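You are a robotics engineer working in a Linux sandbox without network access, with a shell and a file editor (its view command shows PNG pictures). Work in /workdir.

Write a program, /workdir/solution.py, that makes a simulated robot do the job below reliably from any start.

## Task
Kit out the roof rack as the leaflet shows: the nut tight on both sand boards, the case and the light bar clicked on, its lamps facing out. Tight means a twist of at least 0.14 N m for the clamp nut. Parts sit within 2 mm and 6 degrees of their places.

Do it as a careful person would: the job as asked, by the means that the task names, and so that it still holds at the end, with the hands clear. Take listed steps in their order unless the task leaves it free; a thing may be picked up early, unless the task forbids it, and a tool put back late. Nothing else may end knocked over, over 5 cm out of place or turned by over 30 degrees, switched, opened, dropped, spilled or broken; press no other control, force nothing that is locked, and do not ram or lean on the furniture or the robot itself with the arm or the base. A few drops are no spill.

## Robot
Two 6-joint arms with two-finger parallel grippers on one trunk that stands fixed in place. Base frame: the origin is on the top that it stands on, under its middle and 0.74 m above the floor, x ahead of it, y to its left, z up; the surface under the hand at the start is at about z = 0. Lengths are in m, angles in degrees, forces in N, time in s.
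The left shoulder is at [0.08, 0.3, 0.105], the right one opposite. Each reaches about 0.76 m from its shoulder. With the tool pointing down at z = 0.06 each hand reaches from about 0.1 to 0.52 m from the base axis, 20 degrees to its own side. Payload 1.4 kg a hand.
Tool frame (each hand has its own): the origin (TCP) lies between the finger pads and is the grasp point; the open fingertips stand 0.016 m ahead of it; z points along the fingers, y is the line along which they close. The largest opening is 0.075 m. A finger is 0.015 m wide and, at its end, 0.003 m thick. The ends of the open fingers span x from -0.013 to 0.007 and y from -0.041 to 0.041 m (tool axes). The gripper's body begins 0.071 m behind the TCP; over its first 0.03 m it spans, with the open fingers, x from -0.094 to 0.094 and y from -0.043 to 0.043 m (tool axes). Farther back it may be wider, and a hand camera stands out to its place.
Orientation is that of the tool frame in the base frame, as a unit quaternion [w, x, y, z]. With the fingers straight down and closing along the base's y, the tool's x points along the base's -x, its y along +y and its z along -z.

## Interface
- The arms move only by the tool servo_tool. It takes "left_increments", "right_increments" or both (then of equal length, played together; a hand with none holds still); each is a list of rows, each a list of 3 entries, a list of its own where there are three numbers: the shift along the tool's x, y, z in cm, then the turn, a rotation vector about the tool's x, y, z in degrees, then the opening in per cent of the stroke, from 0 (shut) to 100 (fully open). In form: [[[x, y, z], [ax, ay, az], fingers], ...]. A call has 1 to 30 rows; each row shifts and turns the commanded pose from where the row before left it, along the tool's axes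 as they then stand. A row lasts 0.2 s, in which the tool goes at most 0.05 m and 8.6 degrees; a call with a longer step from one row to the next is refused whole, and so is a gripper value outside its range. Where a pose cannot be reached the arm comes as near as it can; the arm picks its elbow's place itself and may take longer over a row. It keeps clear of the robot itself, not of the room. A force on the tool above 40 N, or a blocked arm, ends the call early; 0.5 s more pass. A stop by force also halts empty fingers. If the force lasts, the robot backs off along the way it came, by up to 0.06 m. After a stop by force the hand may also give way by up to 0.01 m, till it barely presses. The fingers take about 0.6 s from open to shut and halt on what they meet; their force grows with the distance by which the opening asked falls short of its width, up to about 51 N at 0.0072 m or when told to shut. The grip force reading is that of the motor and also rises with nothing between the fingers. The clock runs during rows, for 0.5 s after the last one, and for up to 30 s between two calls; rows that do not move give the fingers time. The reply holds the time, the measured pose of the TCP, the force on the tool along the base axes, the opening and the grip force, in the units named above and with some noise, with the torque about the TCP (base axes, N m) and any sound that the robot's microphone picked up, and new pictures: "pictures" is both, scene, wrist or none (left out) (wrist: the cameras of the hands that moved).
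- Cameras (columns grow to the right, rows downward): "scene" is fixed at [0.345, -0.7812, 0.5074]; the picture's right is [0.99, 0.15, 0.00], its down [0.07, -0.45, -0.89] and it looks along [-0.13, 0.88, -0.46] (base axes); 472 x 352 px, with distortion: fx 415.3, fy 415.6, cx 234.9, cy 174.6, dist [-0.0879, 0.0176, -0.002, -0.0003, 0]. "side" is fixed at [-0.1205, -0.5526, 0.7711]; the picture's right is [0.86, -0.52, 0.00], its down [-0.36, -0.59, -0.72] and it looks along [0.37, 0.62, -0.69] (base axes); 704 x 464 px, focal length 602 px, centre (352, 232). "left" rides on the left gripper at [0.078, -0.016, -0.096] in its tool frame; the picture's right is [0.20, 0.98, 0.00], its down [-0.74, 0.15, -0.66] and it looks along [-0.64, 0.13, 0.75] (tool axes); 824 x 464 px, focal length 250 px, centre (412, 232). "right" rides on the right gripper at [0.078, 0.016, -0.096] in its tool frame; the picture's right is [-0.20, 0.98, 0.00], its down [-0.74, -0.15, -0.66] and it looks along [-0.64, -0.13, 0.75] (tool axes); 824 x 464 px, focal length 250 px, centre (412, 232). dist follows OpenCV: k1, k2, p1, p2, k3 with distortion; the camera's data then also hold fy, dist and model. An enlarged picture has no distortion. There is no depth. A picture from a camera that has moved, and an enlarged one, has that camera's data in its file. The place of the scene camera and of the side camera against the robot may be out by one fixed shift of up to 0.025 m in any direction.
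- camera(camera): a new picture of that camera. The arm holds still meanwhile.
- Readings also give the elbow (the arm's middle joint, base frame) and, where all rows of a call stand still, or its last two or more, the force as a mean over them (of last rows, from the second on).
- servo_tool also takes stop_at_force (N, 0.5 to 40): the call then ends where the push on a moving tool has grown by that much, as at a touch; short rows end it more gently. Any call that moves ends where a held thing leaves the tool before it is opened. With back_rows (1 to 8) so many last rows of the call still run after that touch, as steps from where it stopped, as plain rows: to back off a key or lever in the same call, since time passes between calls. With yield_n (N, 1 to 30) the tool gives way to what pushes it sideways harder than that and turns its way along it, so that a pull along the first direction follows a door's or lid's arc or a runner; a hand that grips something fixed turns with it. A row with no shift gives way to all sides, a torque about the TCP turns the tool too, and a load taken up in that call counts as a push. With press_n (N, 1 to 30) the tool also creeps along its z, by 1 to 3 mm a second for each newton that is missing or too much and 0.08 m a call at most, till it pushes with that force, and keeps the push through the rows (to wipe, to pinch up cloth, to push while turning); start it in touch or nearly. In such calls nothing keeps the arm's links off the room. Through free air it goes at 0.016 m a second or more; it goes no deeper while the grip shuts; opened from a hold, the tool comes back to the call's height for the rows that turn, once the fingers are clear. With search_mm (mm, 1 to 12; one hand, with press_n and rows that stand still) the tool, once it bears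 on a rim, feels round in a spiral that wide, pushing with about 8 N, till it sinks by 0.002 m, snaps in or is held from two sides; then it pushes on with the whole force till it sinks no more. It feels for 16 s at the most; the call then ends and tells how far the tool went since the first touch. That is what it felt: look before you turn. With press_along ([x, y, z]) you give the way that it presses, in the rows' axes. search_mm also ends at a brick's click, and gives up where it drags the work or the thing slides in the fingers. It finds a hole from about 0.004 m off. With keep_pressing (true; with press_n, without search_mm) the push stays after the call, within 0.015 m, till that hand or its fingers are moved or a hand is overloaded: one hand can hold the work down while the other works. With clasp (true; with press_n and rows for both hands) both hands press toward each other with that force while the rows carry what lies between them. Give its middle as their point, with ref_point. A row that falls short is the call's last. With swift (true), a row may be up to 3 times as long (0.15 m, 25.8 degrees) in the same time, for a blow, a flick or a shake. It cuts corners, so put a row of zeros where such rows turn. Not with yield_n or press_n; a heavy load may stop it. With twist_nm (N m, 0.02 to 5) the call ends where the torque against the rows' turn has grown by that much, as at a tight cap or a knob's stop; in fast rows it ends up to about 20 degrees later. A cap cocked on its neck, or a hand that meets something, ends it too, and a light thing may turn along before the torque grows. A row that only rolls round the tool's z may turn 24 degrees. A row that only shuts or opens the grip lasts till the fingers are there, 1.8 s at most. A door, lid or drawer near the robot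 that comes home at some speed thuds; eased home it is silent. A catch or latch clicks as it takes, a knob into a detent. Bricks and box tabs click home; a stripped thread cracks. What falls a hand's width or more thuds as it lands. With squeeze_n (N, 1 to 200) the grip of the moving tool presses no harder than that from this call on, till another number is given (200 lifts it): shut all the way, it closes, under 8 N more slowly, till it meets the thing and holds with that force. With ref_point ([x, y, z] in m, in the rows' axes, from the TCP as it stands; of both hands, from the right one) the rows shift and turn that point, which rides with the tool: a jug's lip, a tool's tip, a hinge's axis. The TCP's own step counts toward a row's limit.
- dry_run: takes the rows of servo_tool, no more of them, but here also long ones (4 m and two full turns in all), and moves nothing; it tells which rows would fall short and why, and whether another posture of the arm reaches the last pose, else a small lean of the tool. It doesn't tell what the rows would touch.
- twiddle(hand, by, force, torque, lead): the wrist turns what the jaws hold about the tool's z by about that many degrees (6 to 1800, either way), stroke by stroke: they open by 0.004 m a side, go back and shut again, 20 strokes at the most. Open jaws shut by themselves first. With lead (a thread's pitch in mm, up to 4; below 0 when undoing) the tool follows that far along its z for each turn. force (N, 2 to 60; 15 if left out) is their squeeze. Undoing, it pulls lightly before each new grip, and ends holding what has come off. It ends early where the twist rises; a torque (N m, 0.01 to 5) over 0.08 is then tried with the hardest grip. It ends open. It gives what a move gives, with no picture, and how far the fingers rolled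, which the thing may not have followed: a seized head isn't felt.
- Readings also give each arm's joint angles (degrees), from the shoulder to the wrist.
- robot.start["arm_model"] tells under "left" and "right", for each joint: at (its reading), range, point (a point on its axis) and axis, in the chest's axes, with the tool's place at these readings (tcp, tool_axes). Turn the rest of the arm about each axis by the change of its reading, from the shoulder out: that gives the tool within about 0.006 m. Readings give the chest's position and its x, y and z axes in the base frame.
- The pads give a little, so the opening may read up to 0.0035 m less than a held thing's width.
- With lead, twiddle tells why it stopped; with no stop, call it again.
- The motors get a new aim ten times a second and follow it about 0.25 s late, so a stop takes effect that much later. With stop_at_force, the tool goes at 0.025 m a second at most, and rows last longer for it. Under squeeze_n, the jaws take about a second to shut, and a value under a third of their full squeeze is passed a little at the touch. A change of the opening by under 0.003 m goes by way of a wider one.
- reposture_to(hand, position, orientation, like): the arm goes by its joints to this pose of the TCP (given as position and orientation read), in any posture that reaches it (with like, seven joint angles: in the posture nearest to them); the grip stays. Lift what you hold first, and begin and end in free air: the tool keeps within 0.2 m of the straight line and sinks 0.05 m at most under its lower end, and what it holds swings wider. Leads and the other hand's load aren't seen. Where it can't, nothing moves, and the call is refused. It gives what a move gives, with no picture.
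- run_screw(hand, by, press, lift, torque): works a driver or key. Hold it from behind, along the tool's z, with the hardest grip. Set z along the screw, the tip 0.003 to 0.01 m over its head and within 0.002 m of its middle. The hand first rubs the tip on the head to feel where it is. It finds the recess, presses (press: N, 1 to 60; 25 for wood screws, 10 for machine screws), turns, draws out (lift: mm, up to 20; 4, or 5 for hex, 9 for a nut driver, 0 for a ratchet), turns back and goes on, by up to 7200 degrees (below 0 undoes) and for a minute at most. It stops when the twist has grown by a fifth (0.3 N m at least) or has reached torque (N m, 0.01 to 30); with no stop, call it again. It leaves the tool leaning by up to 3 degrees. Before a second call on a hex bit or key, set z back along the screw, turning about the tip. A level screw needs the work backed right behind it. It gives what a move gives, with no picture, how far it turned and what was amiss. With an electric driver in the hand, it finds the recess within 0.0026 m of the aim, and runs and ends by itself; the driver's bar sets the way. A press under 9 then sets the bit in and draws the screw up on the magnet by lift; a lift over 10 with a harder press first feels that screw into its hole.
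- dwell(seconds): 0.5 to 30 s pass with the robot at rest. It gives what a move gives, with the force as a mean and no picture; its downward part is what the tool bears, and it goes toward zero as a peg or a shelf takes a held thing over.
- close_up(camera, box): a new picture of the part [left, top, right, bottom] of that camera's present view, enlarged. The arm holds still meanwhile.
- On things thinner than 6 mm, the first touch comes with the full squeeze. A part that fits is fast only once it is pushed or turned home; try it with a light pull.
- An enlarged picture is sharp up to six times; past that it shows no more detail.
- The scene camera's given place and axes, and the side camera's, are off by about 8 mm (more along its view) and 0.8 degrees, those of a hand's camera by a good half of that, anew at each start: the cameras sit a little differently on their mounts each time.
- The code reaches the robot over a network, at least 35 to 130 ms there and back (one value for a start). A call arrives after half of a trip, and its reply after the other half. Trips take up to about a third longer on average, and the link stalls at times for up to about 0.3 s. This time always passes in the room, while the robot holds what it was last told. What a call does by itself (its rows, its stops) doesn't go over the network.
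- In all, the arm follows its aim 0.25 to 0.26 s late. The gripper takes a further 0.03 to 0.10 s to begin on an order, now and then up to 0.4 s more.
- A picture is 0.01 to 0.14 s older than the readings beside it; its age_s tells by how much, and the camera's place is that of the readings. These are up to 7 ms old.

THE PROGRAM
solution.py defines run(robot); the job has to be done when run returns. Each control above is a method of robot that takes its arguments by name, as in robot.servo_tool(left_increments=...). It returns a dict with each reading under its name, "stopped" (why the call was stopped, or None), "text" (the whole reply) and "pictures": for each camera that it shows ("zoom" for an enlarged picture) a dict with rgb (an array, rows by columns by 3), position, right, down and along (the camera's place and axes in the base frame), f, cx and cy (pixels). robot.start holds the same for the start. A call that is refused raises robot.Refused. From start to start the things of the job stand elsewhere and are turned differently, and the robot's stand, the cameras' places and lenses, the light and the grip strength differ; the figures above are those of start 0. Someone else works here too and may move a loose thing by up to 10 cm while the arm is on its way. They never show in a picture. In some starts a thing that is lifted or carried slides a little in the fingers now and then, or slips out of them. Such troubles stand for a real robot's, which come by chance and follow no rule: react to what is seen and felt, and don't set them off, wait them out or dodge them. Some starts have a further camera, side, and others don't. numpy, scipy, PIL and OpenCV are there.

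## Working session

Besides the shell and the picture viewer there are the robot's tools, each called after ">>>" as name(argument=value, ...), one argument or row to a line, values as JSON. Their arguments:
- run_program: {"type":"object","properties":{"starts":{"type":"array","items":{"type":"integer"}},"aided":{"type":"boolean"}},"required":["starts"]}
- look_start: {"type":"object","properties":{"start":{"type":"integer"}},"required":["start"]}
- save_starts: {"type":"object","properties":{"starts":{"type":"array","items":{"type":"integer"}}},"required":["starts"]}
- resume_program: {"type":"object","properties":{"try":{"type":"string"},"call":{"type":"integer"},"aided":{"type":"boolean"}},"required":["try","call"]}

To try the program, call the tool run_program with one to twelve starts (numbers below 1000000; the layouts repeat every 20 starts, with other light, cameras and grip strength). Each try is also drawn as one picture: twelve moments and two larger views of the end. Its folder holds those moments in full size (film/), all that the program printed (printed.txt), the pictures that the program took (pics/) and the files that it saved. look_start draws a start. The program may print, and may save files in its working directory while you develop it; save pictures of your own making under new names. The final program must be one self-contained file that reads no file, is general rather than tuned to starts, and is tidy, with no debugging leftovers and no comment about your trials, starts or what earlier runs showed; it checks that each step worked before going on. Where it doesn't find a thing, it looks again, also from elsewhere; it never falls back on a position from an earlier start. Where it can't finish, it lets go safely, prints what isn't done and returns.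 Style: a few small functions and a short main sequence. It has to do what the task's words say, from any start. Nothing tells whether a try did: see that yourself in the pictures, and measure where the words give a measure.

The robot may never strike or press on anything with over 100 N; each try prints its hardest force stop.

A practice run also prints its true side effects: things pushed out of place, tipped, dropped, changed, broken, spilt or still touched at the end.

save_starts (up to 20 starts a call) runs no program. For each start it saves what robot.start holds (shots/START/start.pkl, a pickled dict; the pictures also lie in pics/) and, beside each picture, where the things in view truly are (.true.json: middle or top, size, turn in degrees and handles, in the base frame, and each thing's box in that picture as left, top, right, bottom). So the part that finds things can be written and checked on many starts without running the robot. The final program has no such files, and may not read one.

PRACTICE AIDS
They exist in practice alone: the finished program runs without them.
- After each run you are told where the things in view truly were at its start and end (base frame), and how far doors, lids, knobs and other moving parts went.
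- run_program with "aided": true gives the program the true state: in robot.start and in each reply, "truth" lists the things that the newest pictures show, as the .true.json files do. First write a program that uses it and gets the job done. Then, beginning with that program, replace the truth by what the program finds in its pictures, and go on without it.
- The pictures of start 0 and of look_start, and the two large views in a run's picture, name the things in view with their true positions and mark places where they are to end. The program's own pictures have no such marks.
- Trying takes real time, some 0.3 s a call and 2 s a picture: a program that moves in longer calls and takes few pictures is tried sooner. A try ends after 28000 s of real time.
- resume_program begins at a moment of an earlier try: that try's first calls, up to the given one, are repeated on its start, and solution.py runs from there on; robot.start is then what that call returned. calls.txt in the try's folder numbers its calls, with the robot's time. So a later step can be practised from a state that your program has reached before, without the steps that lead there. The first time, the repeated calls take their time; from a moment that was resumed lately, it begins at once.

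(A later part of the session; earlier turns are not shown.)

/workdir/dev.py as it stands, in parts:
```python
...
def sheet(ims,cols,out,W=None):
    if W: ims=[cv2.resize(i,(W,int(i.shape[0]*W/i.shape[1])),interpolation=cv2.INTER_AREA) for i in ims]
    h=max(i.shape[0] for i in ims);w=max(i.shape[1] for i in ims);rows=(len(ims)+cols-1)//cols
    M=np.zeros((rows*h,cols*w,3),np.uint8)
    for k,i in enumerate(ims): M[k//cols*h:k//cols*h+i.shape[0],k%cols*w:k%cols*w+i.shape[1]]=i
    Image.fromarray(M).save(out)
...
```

>>> run_program(
  starts=[100,101,102,103,104,105,106,107,108,109,110,111],
)

```text
start 100: the program ran to its end; ended at 1136 s after 734 calls; force stops 0; side effects: none; picture: runs/036_start100/film.png
truly, at the start (base frame, m): sand board middle [0.297, 0.311, 0.017], turned -18.0 degrees; sand board middle [0.279, 0.256, 0.017], turned -18.0 degrees; model jerry can middle [0.447, -0.009, 0.024], turned 104.0 degrees; model jerry can middle [0.393, -0.25, 0.024], turned -67.0 degrees; model extinguisher middle [0.501, -0.27, 0.022], turned -62.0 degrees; model cool box middle [0.327, -0.2, 0.016], turned -1.0 degrees; clamp nut middle [0.122, 0.054, 0.006], turned 157.0 degrees; model cargo case middle [0.245, -0.274, 0.015], turned -170.0 degrees; light bar middle [0.457, 0.157, 0.011], turned -169.0 degrees; board rest middle [0.288, 0.283, 0.007], turned -18.0 degrees; spur gear middle [0.351, 0.422, 0.02], turned -90.0 degrees; output gear middle [0.275, 0.422, 0.027], turned -90.0 degrees; gear block middle [0.313, 0.46, 0.006], turned -90.0 degrees; input gear middle [0.351, 0.498, 0.032], turned -90.0 degrees; idler gear middle [0.275, 0.498, 0.027], turned -90.0 degrees; thumb nut middle [0.423, 0.53, 0.006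], turned -90.0 degrees
truly, at the end (base frame, m): sand board middle [0.288, 0.034, 0.043], turned -91.0 degrees; sand board middle [0.288, 0.034, 0.037], turned -91.0 degrees; model jerry can middle [0.28, -0.078, 0.053], turned -90.0 degrees; model jerry can middle [0.324, -0.079, 0.053], turned -90.0 degrees; model extinguisher middle [0.378, -0.083, 0.051], turned -90.0 degrees; model cool box middle [0.366, -0.021, 0.045], turned 89.0 degrees; clamp nut middle [0.288, 0.035, 0.052], turned -162.0 degrees; model cargo case middle [0.366, 0.06, 0.044], turned -90.0 degrees; light bar middle [0.33, 0.127, 0.04], turned -90.0 degrees; idler gear middle [0.275, 0.498, 0.027], turned -90.0 degrees; input gear middle [0.351, 0.498, 0.032], turned -90.0 degrees; output gear middle [0.275, 0.422, 0.027], turned -90.0 degrees; gear block middle [0.313, 0.46, 0.006], turned -90.0 degrees; spur gear middle [0.351, 0.422, 0.02], turned -90.0 degrees; top plate middle [0.405, 0.66, 0.005], turned -87.0 degrees; orange t-shirt middle [0.2, -0.753, 0.026]
the second sand board slipped out of the fingers
The rack is kitted out.

start 101: the program ran to its end; ended at 1107 s after 679 calls; force stops 0; side effects: none; picture: runs/036_start101/film.png
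truly, at the start (base frame, m): sand board middle [0.359, 0.194, 0.017], turned 24.0 degrees; sand board middle [0.383, 0.141, 0.017], turned 24.0 degrees; model jerry can middle [0.123, -0.074, 0.024], turned -71.0 degrees; model jerry can middle [0.176, -0.122, 0.024], turned -145.0 degrees; model extinguisher middle [0.321, -0.295, 0.022], turned -17.0 degrees; model cool box middle [0.168, -0.294, 0.016], turned 161.0 degrees; clamp nut middle [0.212, 0.04, 0.006], turned -69.0 degrees; model cargo case middle [0.458, -0.079, 0.015], turned 71.0 degrees; light bar middle [0.582, 0.203, 0.011], turned -52.0 degrees; spur gear middle [0.351, 0.322, 0.02], turned -90.0 degrees; input gear middle [0.351, 0.398, 0.032], turned -90.0 degrees; gear block middle [0.313, 0.36, 0.006], turned -90.0 degrees; output gear middle [0.275, 0.322, 0.027], turned -90.0 degrees; board rest middle [0.371, 0.167, 0.007], turned 24.0 degrees; thumb nut middle [0.423, 0.43, 0.006], turned -90.0 degrees; idler gear middle [0.275, 0.398, 0.027], turned -90.0 degrees
truly, at the end (base frame, m): sand board middle [0.288, -0.064, 0.037], turned -90.0 degrees; sand board middle [0.288, -0.064, 0.043], turned -90.0 degrees; model jerry can middle [0.28, -0.179, 0.053], turned -90.0 degrees; model jerry can middle [0.324, -0.179, 0.053], turned -90.0 degrees; model extinguisher middle [0.378, -0.183, 0.051], turned -91.0 degrees; model cool box middle [0.366, -0.121, 0.045], turned 90.0 degrees; clamp nut middle [0.288, -0.065, 0.052], turned 155.0 degrees; model cargo case middle [0.366, -0.04, 0.044], turned 90.0 degrees; light bar middle [0.33, 0.027, 0.04], turned -90.0 degrees; idler gear middle [0.275, 0.398, 0.027], turned -90.0 degrees; input gear middle [0.351, 0.398, 0.032],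 turned -90.0 degrees; gear block middle [0.313, 0.36, 0.006], turned -90.0 degrees; top plate middle [0.405, 0.56, 0.005], turned -87.0 degrees; output gear middle [0.275, 0.322, 0.027], turned -90.0 degrees; thumb nut middle [0.423, 0.43, 0.006], turned -90.0 degrees; spur gear middle [0.351, 0.322, 0.02], turned -90.0 degrees
The rack is kitted out.

start 102: the program ran to its end; ended at 996 s after 635 calls; force stops 1, the hardest at 40 N; side effects: none; picture: runs/036_start102/film.png
truly, at the start (base frame, m): sand board middle [0.26, 0.261, 0.017], turned -5.0 degrees; sand board middle [0.256, 0.204, 0.017], turned -5.0 degrees; model jerry can middle [0.095, -0.123, 0.024], turned -157.0 degrees; model jerry can middle [-0.069, -0.139, 0.024], turned -109.0 degrees; model extinguisher middle [0.375, 0.007, 0.022], turned -66.0 degrees; model cool box middle [0.176, -0.214, 0.016], turned 94.0 degrees; clamp nut middle [0.117, 0.151, 0.006], turned 61.0 degrees; model cargo case middle [0.271, -0.287, 0.015], turned 95.0 degrees; light bar middle [0.372, 0.189, 0.011], turned -19.0 degrees; board rest middle [0.258, 0.232, 0.007], turned -5.0 degrees; spur gear middle [0.251, 0.422, 0.02], turned -90.0 degrees; input gear middle [0.251, 0.498, 0.032], turned -90.0 degrees; thumb nut middle [0.323, 0.53, 0.006], turned -90.0 degrees; gear block middle [0.213, 0.46, 0.006], turned -90.0 degrees; output gear middle [0.175, 0.422, 0.027], turned -90.0 degrees; roof rack leaflet middle [0.52, -0.002, 0.133], turned -88.0 degrees
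truly, at the end (base frame, m): sand board middle [0.188, 0.036, 0.043], turned -91.0 degrees; sand board middle [0.188, 0.035, 0.037], turned -91.0 degrees; model jerry can middle [0.18, -0.079, 0.053], turned -90.0 degrees; model jerry can middle [0.224, -0.078, 0.053], turned -90.0 degrees; model extinguisher middle [0.278, -0.083, 0.051], turned -90.0 degrees; model cool box middle [0.266, -0.021, 0.045], turned 90.0 degrees; clamp nut middle [0.188, 0.035, 0.052], turned -6.0 degrees; model cargo case middle [0.266, 0.06, 0.044], turned 90.0 degrees; light bar middle [0.23, 0.127, 0.04], turned -90.0 degrees; input gear middle [0.251, 0.498, 0.032], turned -90.0 degrees; gear block middle [0.213, 0.46, 0.006], turned -90.0 degrees; output gear middle [0.175, 0.422, 0.027], turned -90.0 degrees; spur gear middle [0.251, 0.422, 0.02], turned -90.0 degrees; thumb nut middle [0.323, 0.53, 0.006], turned -90.0 degrees; top plate middle [0.305, 0.66, 0.005], turned -87.0 degrees; gearbox leaflet middle [0.494, 0.66, 0.133], turned -90.0 degrees
the right arm has no free way
The rack is kitted out.

start 103: the program ran to its end; ended at 1150 s after 697 calls; force stops 0; side effects: none; picture: runs/036_start103/film.png
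truly, at the start (base frame, m): sand board middle [0.258, 0.304, 0.017], turned 10.0 degrees; sand board middle [0.268, 0.247, 0.017], turned 10.0 degrees; model jerry can middle [0.252, -0.266, 0.024], turned -126.0 degrees; model jerry can middle [0.142, -0.138, 0.024], turned -113.0 degrees; model extinguisher middle [0.469, -0.271, 0.022], turned 74.0 degrees; model cool box middle [0.146, -0.241, 0.016], turned -107.0 degrees; clamp nut middle [0.207, 0.103, 0.006], turned -26.0 degrees; model cargo case middle [0.369, -0.217, 0.015], turned -170.0 degrees; light bar middle [0.436, 0.184, 0.011], turned -153.0 degrees; spur gear middle [0.351, 0.422, 0.02], turned -90.0 degrees; board rest middle [0.263, 0.276, 0.007], turned 10.0 degrees; output gear middle [0.275, 0.422, 0.027], turned -90.0 degrees; gear block middle [0.313, 0.46, 0.006], turned -90.0 degrees; input gear middle [0.351, 0.498, 0.032], turned -90.0 degrees; idler gear middle [0.275, 0.498, 0.027], turned -90.0 degrees; thumb nut middle [0.423, 0.53, 0.006], turned -90.0 degrees
truly, at the end (base frame, m): sand board middle [0.288, 0.034, 0.043], turned -91.0 degrees; sand board middle [0.288, 0.035, 0.037], turned -91.0 degrees; model jerry can middle [0.28, -0.079, 0.053], turned -90.0 degrees; model jerry can middle [0.324, -0.079, 0.053], turned -90.0 degrees; model extinguisher middle [0.378, -0.083, 0.051], turned -90.0 degrees; model cool box middle [0.366, -0.021, 0.045], turned -90.0 degrees; clamp nut middle [0.288, 0.035, 0.052], turned -118.0 degrees; model cargo case middle [0.366, 0.06, 0.044], turned -90.0 degrees; light bar middle [0.33, 0.127, 0.04], turned -90.0 degrees; idler gear middle [0.275, 0.498, 0.027], turned -90.0 degrees; input gear middle [0.351, 0.498, 0.032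], turned -90.0 degrees; output gear middle [0.275, 0.422, 0.027], turned -90.0 degrees; gear block middle [0.313, 0.46, 0.006], turned -90.0 degrees; spur gear middle [0.351, 0.422, 0.02], turned -90.0 degrees; thumb nut middle [0.423, 0.53, 0.006], turned -90.0 degrees; top plate middle [0.405, 0.66, 0.005], turned -87.0 degrees
The rack is kitted out.

start 104: the program ran to its end; ended at 1061 s after 671 calls; force stops 0; side effects: none; picture: runs/036_start104/film.png
truly, at the start (base frame, m): sand board middle [0.292, 0.288, 0.017], turned -19.0 degrees; sand board middle [0.273, 0.234, 0.017], turned -19.0 degrees; model jerry can middle [0.283, -0.189, 0.024], turned 136.0 degrees; model jerry can middle [0.239, -0.319, 0.024], turned -129.0 degrees; model extinguisher middle [0.468, -0.135, 0.022], turned 80.0 degrees; model cool box middle [0.148, -0.273, 0.016], turned -68.0 degrees; clamp nut middle [0.132, 0.167, 0.006], turned -43.0 degrees; model cargo case middle [0.407, -0.242, 0.015], turned 76.0 degrees; light bar middle [0.448, 0.176, 0.011], turned -161.0 degrees; board rest middle [0.282, 0.261, 0.007], turned -19.0 degrees; spur gear middle [0.351, 0.422, 0.02], turned -90.0 degrees; output gear middle [0.275, 0.422, 0.027], turned -90.0 degrees; gear block middle [0.313, 0.46, 0.006], turned -90.0 degrees; input gear middle [0.351, 0.498, 0.032], turned -90.0 degrees; idler gear middle [0.275, 0.498, 0.027], turned -90.0 degrees; thumb nut middle [0.423, 0.53, 0.006], turned -90.0 degrees
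truly, at the end (base frame, m): sand board middle [0.289, 0.035, 0.043], turned -90.0 degrees; sand board middle [0.288, 0.034, 0.037], turned -90.0 degrees; model jerry can middle [0.28, -0.079, 0.053], turned -90.0 degrees; model jerry can middle [0.324, -0.079, 0.053], turned -90.0 degrees; model extinguisher middle [0.378, -0.083, 0.051], turned -89.0 degrees; model cool box middle [0.366, -0.021, 0.045], turned -90.0 degrees; clamp nut middle [0.288, 0.035, 0.052], turned -100.0 degrees; model cargo case middle [0.366, 0.06, 0.044], turned 90.0 degrees; light bar middle [0.33, 0.127, 0.04], turned -90.0 degrees; idler gear middle [0.275, 0.498, 0.027], turned -90.0 degrees; input gear middle [0.351, 0.498, 0.032], turned -90.0 degrees; output gear middle [0.275, 0.422, 0.027], turned -90.0 degrees; gear block middle [0.313, 0.46, 0.006], turned -90.0 degrees; spur gear middle [0.351, 0.422, 0.02], turned -90.0 degrees; thumb nut middle [0.423, 0.53, 0.006], turned -90.0 degrees; top plate middle [0.405, 0.66, 0.005], turned -87.0 degrees
the first sand board slipped out of the fingers
The rack is kitted out.

start 105: the program ran to its end; ended at 1052 s after 648 calls; force stops 0; side effects: none; picture: runs/036_start105/film.png
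truly, at the start (base frame, m): sand board middle [0.172, -0.045, 0.017], turned -24.0 degrees; sand board middle [0.149, -0.098, 0.017], turned -24.0 degrees; model jerry can middle [0.216, -0.54, 0.024], turned -79.0 degrees; model jerry can middle [0.436, -0.468, 0.024], turned 13.0 degrees; model extinguisher middle [0.483, -0.269, 0.022], turned -101.0 degrees; model cool box middle [0.127, -0.455, 0.016], turned 50.0 degrees; clamp nut middle [0.381, -0.078, 0.006], turned -12.0 degrees; model cargo case middle [0.314, -0.499, 0.015], turned 6.0 degrees; light bar middle [0.427, 0.023, 0.011], turned -137.0 degrees; top plate middle [0.405, 0.36, 0.005], turned -87.0 degrees; thumb nut middle [0.423, 0.23, 0.006], turned -90.0 degrees; input gear middle [0.351, 0.198, 0.032], turned -90.0 degrees; idler gear middle [0.275, 0.198, 0.027], turned -90.0 degrees; gear block middle [0.313, 0.16, 0.006], turned -90.0 degrees; gearbox leaflet middle [0.594, 0.36, 0.133], turned -90.0 degrees; spur gear middle [0.351, 0.122, 0.02], turned -90.0 degrees
truly, at the end (base frame, m): sand board middle [0.288, -0.265, 0.043], turned 90.0 degrees; sand board middle [0.288, -0.265, 0.037], turned -90.0 degrees; model jerry can middle [0.28, -0.378, 0.053], turned -90.0 degrees; model jerry can middle [0.324, -0.379, 0.053], turned -90.0 degrees; model extinguisher middle [0.378, -0.383, 0.051], turned -92.0 degrees; model cool box middle [0.366, -0.321, 0.045], turned 90.0 degrees; clamp nut middle [0.288, -0.265, 0.052], turned 159.0 degrees; model cargo case middle [0.366, -0.24, 0.044], turned 90.0 degrees; light bar middle [0.33, -0.173, 0.04], turned -90.0 degrees; bearing board middle [0.31, 0.56, 0.008], turned -90.0 degrees; top plate middle [0.405, 0.36, 0.005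], turned -87.0 degrees; idler gear middle [0.275, 0.198, 0.027], turned -90.0 degrees; input gear middle [0.351, 0.198, 0.032], turned -90.0 degrees; thumb nut middle [0.423, 0.23, 0.006], turned -90.0 degrees; gearbox leaflet middle [0.594, 0.36, 0.133], turned -90.0 degrees; gear block middle [0.313, 0.16, 0.006], turned -90.0 degrees
The rack is kitted out.

start 106: the program ran to its end; ended at 1105 s after 687 calls; force stops 0; side effects: none; picture: runs/036_start106/film.png
truly, at the start (base frame, m): sand board middle [0.322, 0.272, 0.017], turned -10.0 degrees; sand board middle [0.312, 0.214, 0.017], turned -10.0 degrees; model jerry can middle [0.077, -0.114, 0.024], turned 79.0 degrees; model jerry can middle [0.423, -0.189, 0.024], turned -39.0 degrees; model extinguisher middle [0.234, -0.19, 0.022], turned -40.0 degrees; model cool box middle [0.435, -0.294, 0.016], turned 28.0 degrees; clamp nut middle [0.435, 0.216, 0.006], turned 88.0 degrees; model cargo case middle [0.341, -0.237, 0.015], turned -89.0 degrees; light bar middle [0.561, 0.266, 0.011], turned 93.0 degrees; board rest middle [0.317, 0.243, 0.007], turned -10.0 degrees; spur gear middle [0.351, 0.422, 0.02], turned -90.0 degrees; output gear middle [0.275, 0.422, 0.027], turned -90.0 degrees; gear block middle [0.313, 0.46, 0.006], turned -90.0 degrees; input gear middle [0.351, 0.498, 0.032], turned -90.0 degrees; idler gear middle [0.275, 0.498, 0.027], turned -90.0 degrees; thumb nut middle [0.423, 0.53, 0.006], turned -90.0 degrees
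truly, at the end (base frame, m): sand board middle [0.288, 0.034, 0.043], turned -91.0 degrees; sand board middle [0.288, 0.034, 0.037], turned -90.0 degrees; model jerry can middle [0.28, -0.079, 0.053], turned -90.0 degrees; model jerry can middle [0.324, -0.079, 0.053], turned -90.0 degrees; model extinguisher middle [0.378, -0.083, 0.051], turned -90.0 degrees; model cool box middle [0.366, -0.021, 0.045], turned 89.0 degrees; clamp nut middle [0.288, 0.035, 0.052], turned -111.0 degrees; model cargo case middle [0.366, 0.06, 0.044], turned -90.0 degrees; light bar middle [0.33, 0.127, 0.04], turned -90.0 degrees; idler gear middle [0.275, 0.498, 0.027], turned -90.0 degrees; output gear middle [0.275, 0.422, 0.027], turned -90.0 degrees; input gear middle [0.351, 0.498, 0.032], turned -90.0 degrees; gear block middle [0.313, 0.46, 0.006], turned -90.0 degrees; spur gear middle [0.351, 0.422, 0.02], turned -90.0 degrees; orange t-shirt middle [0.2, -0.753, 0.026]; top plate middle [0.405, 0.66, 0.005], turned -87.0 degrees
The rack is kitted out.

start 107: the program ran to its end; ended at 1117 s after 666 calls; force stops 0; side effects: none; picture: runs/036_start107/film.png
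truly, at the start (base frame, m): sand board middle [0.202, 0.172, 0.017], turned -12.0 degrees; sand board middle [0.19, 0.115, 0.017], turned -12.0 degrees; model jerry can middle [0.141, -0.077, 0.024], turned 109.0 degrees; model jerry can middle [0.395, -0.291, 0.024], turned 94.0 degrees; model extinguisher middle [0.149, -0.18, 0.022], turned -163.0 degrees; model cool box middle [0.317, -0.318, 0.016], turned -2.0 degrees; clamp nut middle [0.159, 0.043, 0.006], turned -121.0 degrees; model cargo case middle [0.354, -0.415, 0.015], turned 89.0 degrees; light bar middle [0.478, 0.266, 0.011], turned 145.0 degrees; spur gear middle [0.351, 0.322, 0.02], turned -90.0 degrees; input gear middle [0.351, 0.398, 0.032], turned -90.0 degrees; gear block middle [0.313, 0.36, 0.006], turned -90.0 degrees; output gear middle [0.275, 0.322, 0.027], turned -90.0 degrees; thumb nut middle [0.423, 0.43, 0.006], turned -90.0 degrees; idler gear middle [0.275, 0.398, 0.027], turned -90.0 degrees; board rest middle [0.196, 0.143, 0.007], turned -12.0 degrees
truly, at the end (base frame, m): sand board middle [0.288, -0.064, 0.043], turned -90.0 degrees; sand board middle [0.288, -0.065, 0.037], turned 90.0 degrees; model jerry can middle [0.28, -0.179, 0.053], turned -91.0 degrees; model jerry can middle [0.324, -0.178, 0.053], turned -90.0 degrees; model extinguisher middle [0.378, -0.183, 0.051], turned -89.0 degrees; model cool box middle [0.366, -0.121, 0.045], turned 90.0 degrees; clamp nut middle [0.288, -0.065, 0.052], turned 15.0 degrees; model cargo case middle [0.366, -0.04, 0.044], turned -90.0 degrees; light bar middle [0.33, 0.027, 0.04], turned -90.0 degrees; idler gear middle [0.275, 0.398, 0.027], turned -90.0 degrees; input gear middle [0.351, 0.398, 0.032],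 turned -90.0 degrees; gear block middle [0.313, 0.36, 0.006], turned -90.0 degrees; top plate middle [0.405, 0.56, 0.005], turned -87.0 degrees; output gear middle [0.275, 0.322, 0.027], turned -90.0 degrees; thumb nut middle [0.423, 0.43, 0.006], turned -90.0 degrees; spur gear middle [0.351, 0.322, 0.02], turned -90.0 degrees
the light bar is no longer there
The rack is kitted out.

start 108: the program ran to its end; ended at 1076 s after 681 calls; force stops 0; side effects: none; picture: runs/036_start108/film.png
truly, at the start (base frame, m): sand board middle [0.39, 0.214, 0.017], turned 3.0 degrees; sand board middle [0.394, 0.156, 0.017], turned 3.0 degrees; model jerry can middle [0.402, -0.414, 0.024], turned 78.0 degrees; model jerry can middle [0.145, -0.27, 0.024], turned -85.0 degrees; model extinguisher middle [0.24, -0.293, 0.022], turned -22.0 degrees; model cool box middle [0.372, -0.325, 0.016], turned -179.0 degrees; clamp nut middle [0.13, -0.044, 0.006], turned 12.0 degrees; model cargo case middle [0.13, -0.198, 0.015], turned -4.0 degrees; light bar middle [0.453, -0.018, 0.011], turned -7.0 degrees; spur gear middle [0.351, 0.322, 0.02], turned -90.0 degrees; input gear middle [0.351, 0.398, 0.032], turned -90.0 degrees; gear block middle [0.313, 0.36, 0.006], turned -90.0 degrees; board rest middle [0.392, 0.185, 0.007], turned 3.0 degrees; output gear middle [0.275, 0.322, 0.027], turned -90.0 degrees; thumb nut middle [0.423, 0.43, 0.006], turned -90.0 degrees; idler gear middle [0.275, 0.398, 0.027], turned -90.0 degrees
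truly, at the end (base frame, m): sand board middle [0.288, -0.064, 0.037], turned -90.0 degrees; sand board middle [0.288, -0.064, 0.043], turned -91.0 degrees; model jerry can middle [0.28, -0.178, 0.053], turned -91.0 degrees; model jerry can middle [0.324, -0.178, 0.053], turned -90.0 degrees; model extinguisher middle [0.378, -0.183, 0.051], turned -91.0 degrees; model cool box middle [0.366, -0.121, 0.045], turned -90.0 degrees; clamp nut middle [0.288, -0.065, 0.052], turned 39.0 degrees; model cargo case middle [0.366, -0.04, 0.044], turned 90.0 degrees; light bar middle [0.33, 0.027, 0.04], turned -90.0 degrees; idler gear middle [0.275, 0.398, 0.027], turned -90.0 degrees; input gear middle [0.351, 0.398, 0.032], turned -90.0 degrees; gear block middle [0.313, 0.36, 0.006], turned -90.0 degrees; top plate middle [0.405, 0.56, 0.005], turned -87.0 degrees; output gear middle [0.275, 0.322, 0.027], turned -90.0 degrees; thumb nut middle [0.423, 0.43, 0.006], turned -90.0 degrees; spur gear middle [0.351, 0.322, 0.02], turned -90.0 degrees
the clamp nut is no longer there
The rack is kitted out.

start 109: the program ran to its end; ended at 1017 s after 620 calls; force stops 0; side effects: none; picture: runs/036_start109/film.png
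truly, at the start (base frame, m): sand board middle [0.269, 0.284, 0.017], turned 21.0 degrees; sand board middle [0.29, 0.23, 0.017], turned 21.0 degrees; model jerry can middle [0.404, -0.291, 0.024], turned -13.0 degrees; model jerry can middle [0.141, -0.043, 0.024], turned -12.0 degrees; model extinguisher middle [0.253, -0.185, 0.022], turned -127.0 degrees; model cool box middle [0.264, -0.295, 0.016], turned -100.0 degrees; clamp nut middle [0.414, 0.2, 0.006], turned 20.0 degrees; model cargo case middle [0.395, -0.224, 0.015], turned 10.0 degrees; light bar middle [0.517, 0.335, 0.011], turned -63.0 degrees; board rest middle [0.28, 0.257, 0.007], turned 21.0 degrees; spur gear middle [0.351, 0.422, 0.02], turned -90.0 degrees; output gear middle [0.275, 0.422, 0.027], turned -90.0 degrees; gear block middle [0.313, 0.46, 0.006], turned -90.0 degrees; input gear middle [0.351, 0.498, 0.032], turned -90.0 degrees; idler gear middle [0.275, 0.498, 0.027], turned -90.0 degrees; thumb nut middle [0.423, 0.53, 0.006], turned -90.0 degrees
truly, at the end (base frame, m): sand board middle [0.288, 0.034, 0.043], turned -91.0 degrees; sand board middle [0.288, 0.034, 0.037], turned -90.0 degrees; model jerry can middle [0.28, -0.079, 0.053], turned -90.0 degrees; model jerry can middle [0.324, -0.079, 0.053], turned -90.0 degrees; model extinguisher middle [0.378, -0.083, 0.051], turned -90.0 degrees; model cool box middle [0.366, -0.021, 0.045], turned -90.0 degrees; clamp nut middle [0.288, 0.035, 0.052], turned 93.0 degrees; model cargo case middle [0.366, 0.06, 0.044], turned 90.0 degrees; light bar middle [0.33, 0.127, 0.04], turned -90.0 degrees; idler gear middle [0.275, 0.498, 0.027], turned -90.0 degrees; output gear middle [0.275, 0.422, 0.027], turned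 -90.0 degrees; input gear middle [0.351, 0.498, 0.032], turned -90.0 degrees; gear block middle [0.313, 0.46, 0.006], turned -90.0 degrees; spur gear middle [0.351, 0.422, 0.02], turned -90.0 degrees; thumb nut middle [0.423, 0.53, 0.006], turned -90.0 degrees; top plate middle [0.405, 0.66, 0.005], turned -87.0 degrees
The rack is kitted out.

start 110: the program ran to its end; ended at 1061 s after 642 calls; force stops 0; side effects: none; picture: runs/036_start110/film.png
truly, at the start (base frame, m): sand board middle [0.226, 0.316, 0.017], turned -10.0 degrees; sand board middle [0.216, 0.259, 0.017], turned -10.0 degrees; model jerry can middle [0.357, -0.359, 0.024], turned -17.0 degrees; model jerry can middle [0.483, 0.044, 0.024], turned 116.0 degrees; model extinguisher middle [0.194, -0.139, 0.022], turned 175.0 degrees; model cool box middle [0.191, -0.039, 0.016], turned 163.0 degrees; clamp nut middle [0.349, 0.285, 0.006], turned 167.0 degrees; model cargo case middle [0.377, -0.198, 0.015], turned 118.0 degrees; light bar middle [0.43, 0.251, 0.011], turned -130.0 degrees; spur gear middle [0.351, 0.422, 0.02], turned -90.0 degrees; output gear middle [0.275, 0.422, 0.027], turned -90.0 degrees; board rest middle [0.221, 0.287, 0.007], turned -10.0 degrees; gear block middle [0.313, 0.46, 0.006], turned -90.0 degrees; input gear middle [0.351, 0.498, 0.032], turned -90.0 degrees; idler gear middle [0.275, 0.498, 0.027], turned -90.0 degrees; thumb nut middle [0.423, 0.53, 0.006], turned -90.0 degrees
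truly, at the end (base frame, m): sand board middle [0.288, 0.035, 0.043], turned -91.0 degrees; sand board middle [0.288, 0.034, 0.037], turned -90.0 degrees; model jerry can middle [0.28, -0.079, 0.053], turned -90.0 degrees; model jerry can middle [0.324, -0.079, 0.053], turned -90.0 degrees; model extinguisher middle [0.378, -0.083, 0.051], turned -89.0 degrees; model cool box middle [0.366, -0.021, 0.045], turned 90.0 degrees; clamp nut middle [0.288, 0.035, 0.052], turned 66.0 degrees; model cargo case middle [0.366, 0.06, 0.044], turned -90.0 degrees; light bar middle [0.33, 0.127, 0.04], turned -90.0 degrees; idler gear middle [0.275, 0.498, 0.027], turned -90.0 degrees; output gear middle [0.275, 0.422, 0.027], turned -90.0 degrees; input gear middle [0.351, 0.498, 0.032], turned -90.0 degrees; gear block middle [0.313, 0.46, 0.006], turned -90.0 degrees; spur gear middle [0.351, 0.422, 0.02], turned -90.0 degrees; orange t-shirt middle [0.2, -0.753, 0.026]; top plate middle [0.405, 0.66, 0.005], turned -87.0 degrees
The rack is kitted out.

start 111: the program ran to its end; ended at 1097 s after 646 calls; force stops 0; side effects: none; picture: runs/036_start111/film.png
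truly, at the start (base frame, m): sand board middle [0.275, 0.183, 0.017], turned 0.0 degrees; sand board middle [0.274, 0.125, 0.017], turned 0.0 degrees; model jerry can middle [0.271, -0.29, 0.024], turned -74.0 degrees; model jerry can middle [0.487, -0.332, 0.024], turned 53.0 degrees; model extinguisher middle [0.185, -0.03, 0.022], turned -120.0 degrees; model cool box middle [0.181, -0.41, 0.016], turned -12.0 degrees; clamp nut middle [0.183, 0.07, 0.006], turned -58.0 degrees; model cargo case middle [0.423, -0.408, 0.015], turned 92.0 degrees; light bar middle [0.394, 0.144, 0.011], turned -174.0 degrees; spur gear middle [0.351, 0.322, 0.02], turned -90.0 degrees; input gear middle [0.351, 0.398, 0.032], turned -90.0 degrees; gear block middle [0.313, 0.36, 0.006], turned -90.0 degrees; output gear middle [0.275, 0.322, 0.027], turned -90.0 degrees; thumb nut middle [0.423, 0.43, 0.006], turned -90.0 degrees; idler gear middle [0.275, 0.398, 0.027], turned -90.0 degrees; board rest middle [0.275, 0.154, 0.007], turned 0.0 degrees
truly, at the end (base frame, m): sand board middle [0.288, -0.065, 0.043], turned -90.0 degrees; sand board middle [0.288, -0.065, 0.037], turned -90.0 degrees; model jerry can middle [0.28, -0.179, 0.053], turned -90.0 degrees; model jerry can middle [0.324, -0.179, 0.053], turned -89.0 degrees; model extinguisher middle [0.378, -0.183, 0.051], turned -90.0 degrees; model cool box middle [0.366, -0.121, 0.045], turned 90.0 degrees; clamp nut middle [0.288, -0.065, 0.052], turned -158.0 degrees; model cargo case middle [0.366, -0.04, 0.044], turned -90.0 degrees; light bar middle [0.33, 0.027, 0.04], turned -90.0 degrees; idler gear middle [0.275, 0.398, 0.027], turned -90.0 degrees; input gear middle [0.351, 0.398, 0.032], turned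 -90.0 degrees; gear block middle [0.313, 0.36, 0.006], turned -90.0 degrees; top plate middle [0.405, 0.56, 0.005], turned -87.0 degrees; output gear middle [0.275, 0.322, 0.027], turned -90.0 degrees; thumb nut middle [0.423, 0.43, 0.006], turned -90.0 degrees; spur gear middle [0.351, 0.322, 0.02], turned -90.0 degrees
The rack is kitted out.
```

```bash
cd /workdir; cp solution.py old/solution_036.py; ls runs/036_start102 runs/036_start102/film; ls runs/036_start102/pics | wc -l;  ls runs/036_start102/pics | tail -4; cat runs/036_start102/printed.txt; grep -n -i "stop\|force" runs/036_start102/calls.txt | head; python3 - <<'EOF'
import glob,cv2
from dev import sheet
ims=[]
for s in range(100,112):
    f=sorted(glob.glob(f'runs/036_start{s}/pics/*.png')+glob.glob(f'runs/036_start{s}/pics/*.jpg'))
    im=cv2.imread(f[-2])[...,::-1].copy();cv2.putText(im,str(s),(5,30),0,1,(255,255,0),2);ims.append(im)
sheet(ims,4,'pics/a.png',450)
EOF
```

```text
runs/036_start102:
calls.txt
film
film.png
pics
printed.txt
solution.py

runs/036_start102/film:
00_0s.png
01_34s.png
02_59s.png
03_104s.png
04_187s.png
05_232s.png
06_326s.png
07_407s.png
08_568s.png
09_782s.png
10_867s.png
11_996s.png
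316
683_zoom.json
683_zoom.png
685_zoom.json
685_zoom.png
the right arm has no free way
The rack is kitted out.
```

View /workdir/pics/a.png

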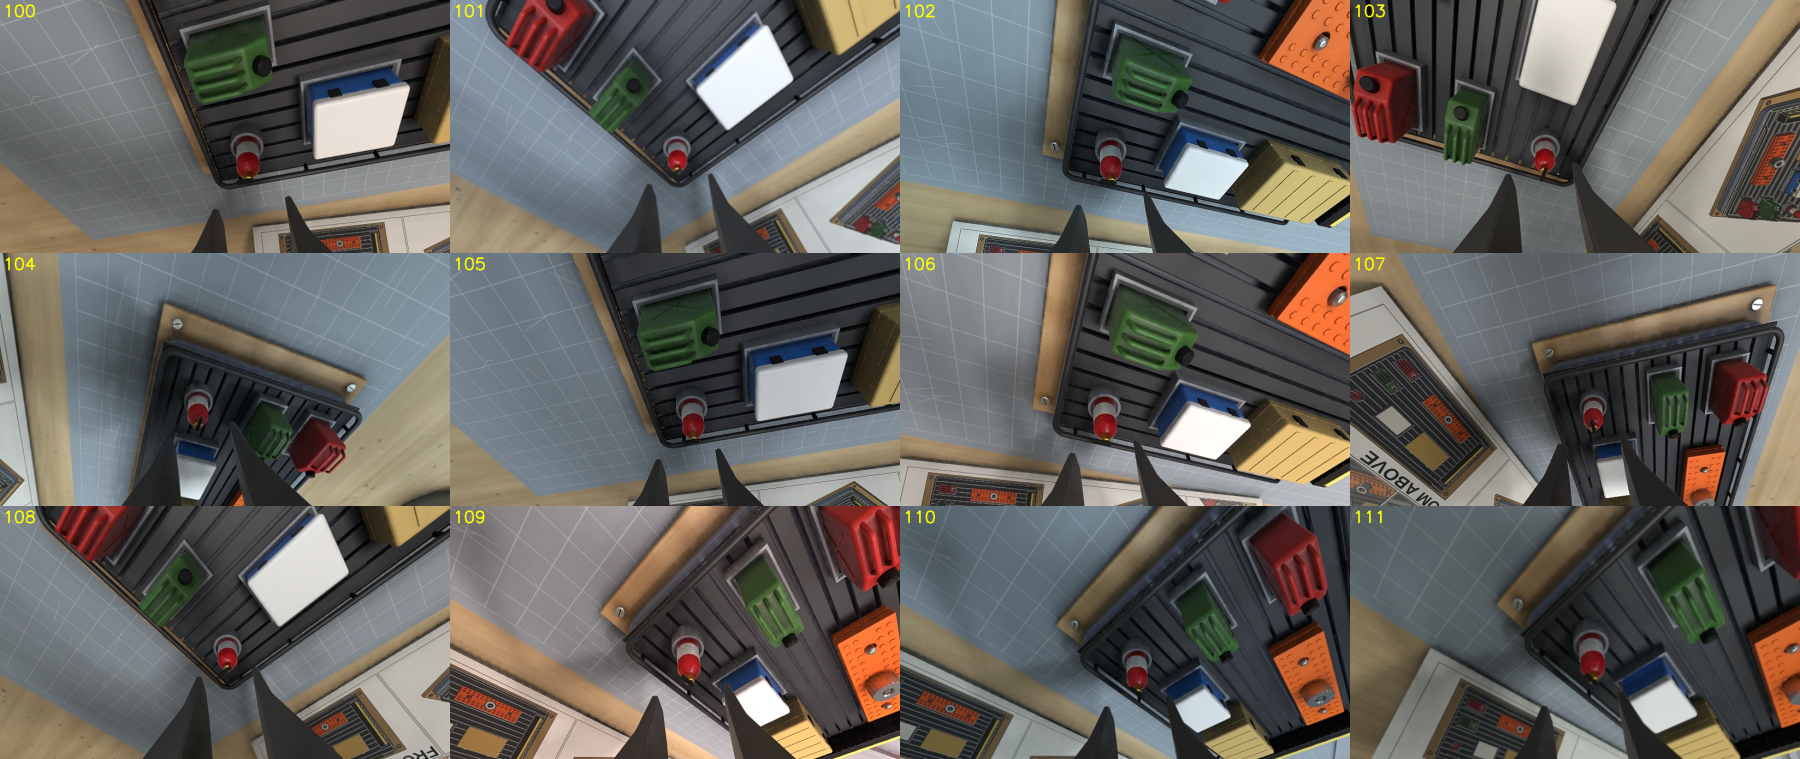

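View /workdir/runs/036_start100/film.png

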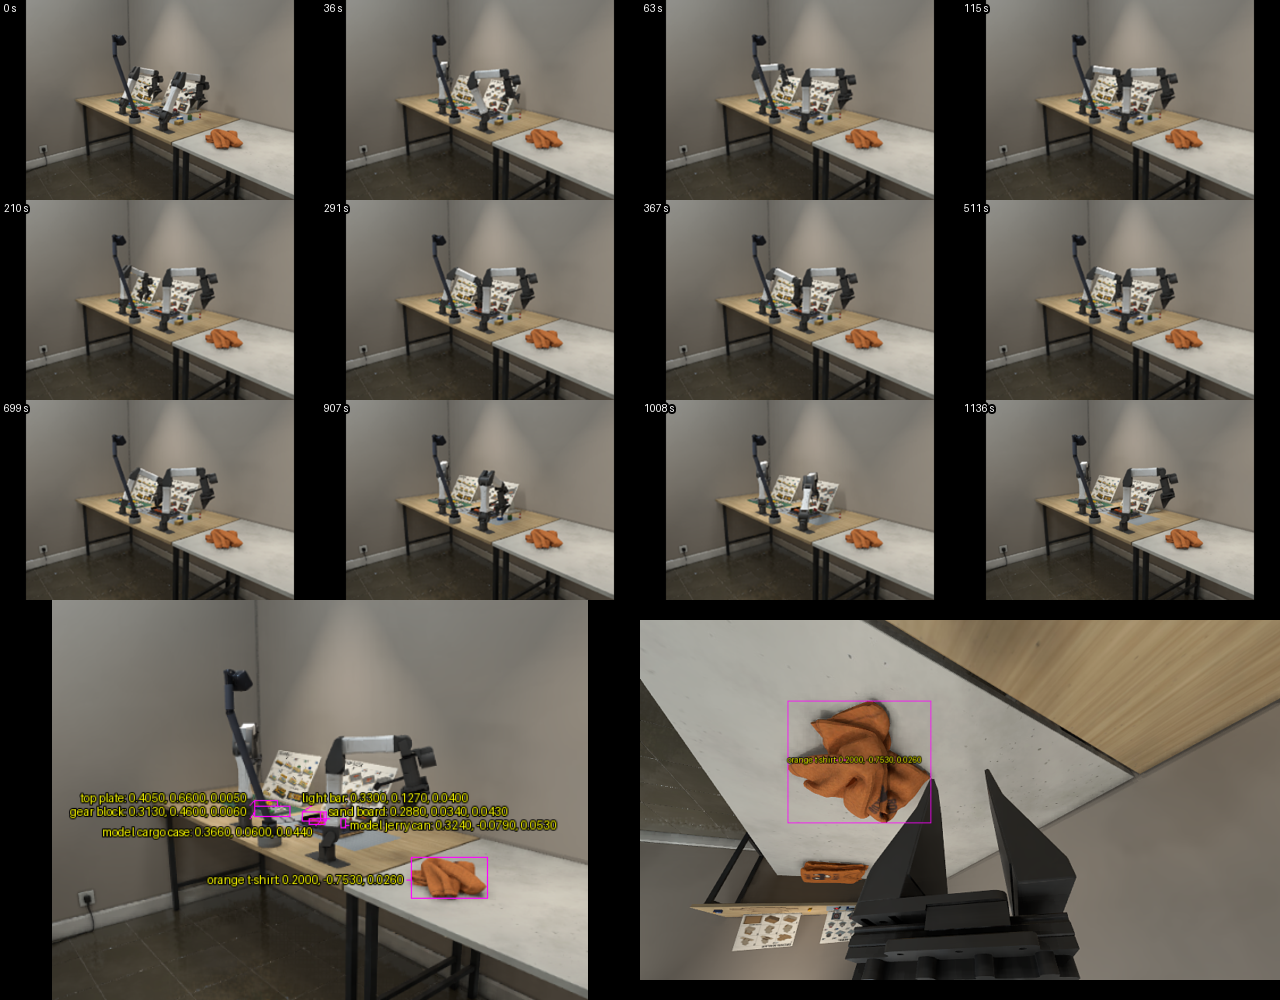

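```bash
cd /workdir; cat > zs.py <<'EOF'
import glob,cv2,sys
from dev import sheet
# zs.py cols width run:from:to:step ... : montage of a clean run's own pictures
ims=[]
for a in sys.argv[3:]:
    run,lo,hi,step=a.split(':')
    fs=[f for f in sorted(glob.glob(f'runs/{run}/pics/*.png'),key=lambda f:int(f.split('/')[-1].split('_')[0])) if int(lo)<=int(f.split('/')[-1].split('_')[0])<=int(hi)]
    for f in fs[::int(step)]:
        im=cv2.imread(f)[...,::-1].copy();cv2.putText(im,run[-3:]+' '+f.split('/')[-1][:-4],(5,40),0,1.4,(255,255,0),3);ims.append(im)
sheet(ims,int(sys.argv[1]),'pics/a.png',int(sys.argv[2]))
EOF
python3 zs.py 6 300 036_start100:170:300:3 036_start104:140:260:3
```

```text
(no output)
```

View /workdir/pics/a.png

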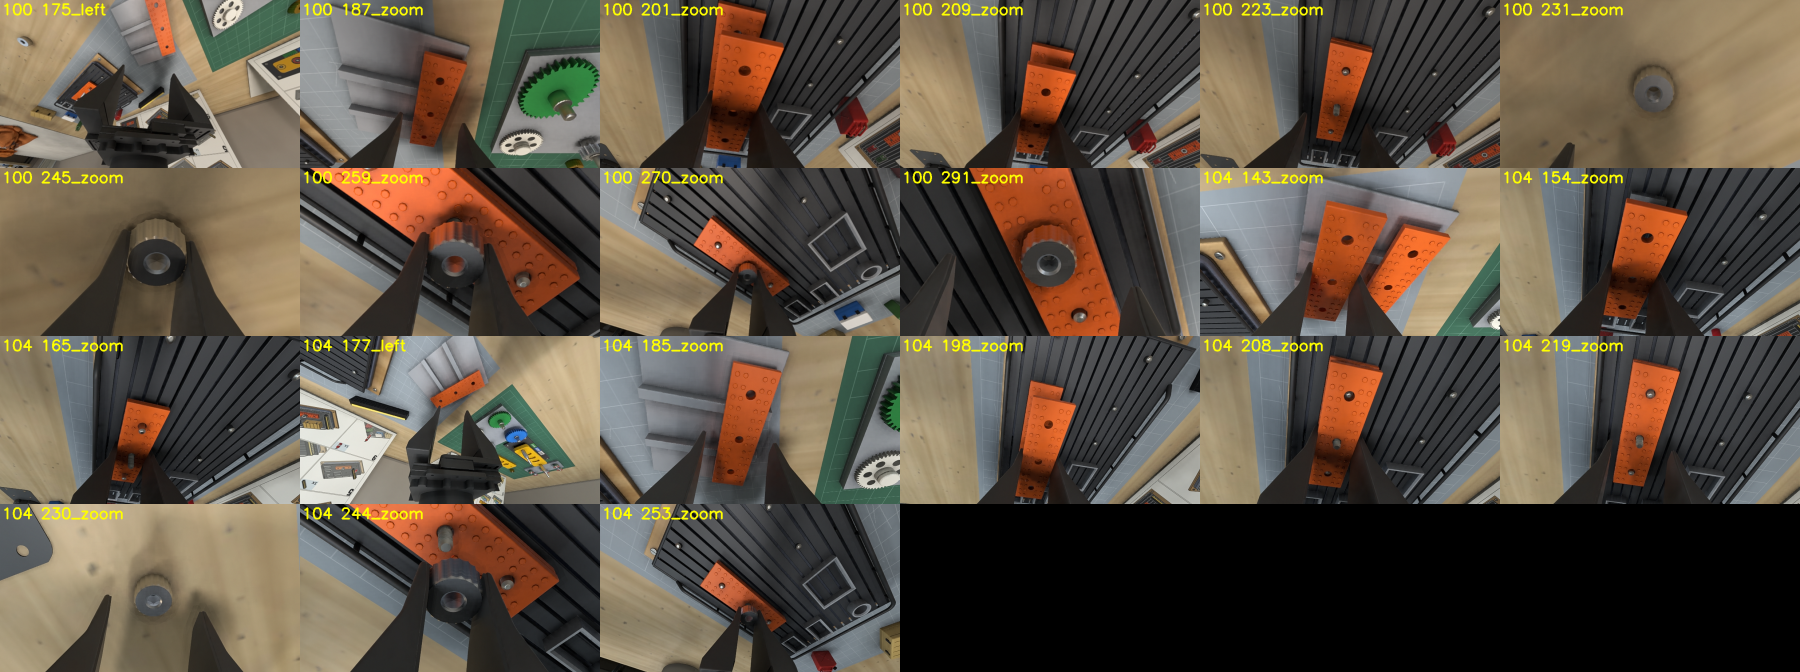

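```bash
cd /workdir; cmp solution.py old/solution_036.py && echo same; wc -l solution.py src/*; ls
```

```text
same
  1542 solution.py
   198 src/a_geom.py
   227 src/b_vision.py
   221 src/c_models.py
   247 src/d_arm.py
   130 src/e_scene.py
   192 src/f_plan.py
   327 src/g_job.py
   153 src/z_dev.py
  3237 total
__pycache__
ba0.py
bars.pkl
bench.py
build.sh
cal9.pkl
cal_finger.py
cal_parts.py
cal_parts2.py
cal_rack.py
cal_rack2.py
calls.py
dev.py
devs.py
dry2.pkl
e1.py
e2.py
e3.py
e4.py
e5.py
e6.py
ed.py
kin.py
lg.py
lib0.py
mk.sh
mon.sh
mon.txt
mont.py
nuts.pkl
o1.txt
o2.txt
old
part.sh
pics
probe2.pkl
prof.py
rackcal2.pkl
rackcal3.pkl
rackfits.pkl
replay.py
roomfit.pkl
runs
shots
show.sh
solution.py
src
start0
t1.py
t10.py
t11.py
t12.py
t13.py
t14.py
t15.py
t16.py
t17.py
t18.py
t19.py
t2.py
t20.py
t21.py
t22.py
t23.py
t24.py
t25.py
t26.py
t27.py
t28.py
t29.py
t3.py
t30.py
t31.py
t32.py
t33.py
t34.py
t35.py
t36.py
t37.py
t38.py
t39.py
t4.py
t40.py
t41.py
t42.py
t5.py
t50.py
t51.py
t52.py
t53.py
t54.py
t55.py
t56.py
t57.py
t58.py
t59.py
t6.py
t60.py
t61.py
t62.py
t63.py
t64.py
t65.py
t66.py
t67.py
t68.py
t69.py
t7.py
t70.py
t71.py
t72.py
t73.py
t74.py
t75.py
t76.py
t77.py
t78.py
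t79.py
t8.py
t80.py
t9.py
tab.py
x_click.py
x_drop.py
x_far.py
x_few.py
x_hand.py
x_probe.py
x_survey.py
zs.py
```

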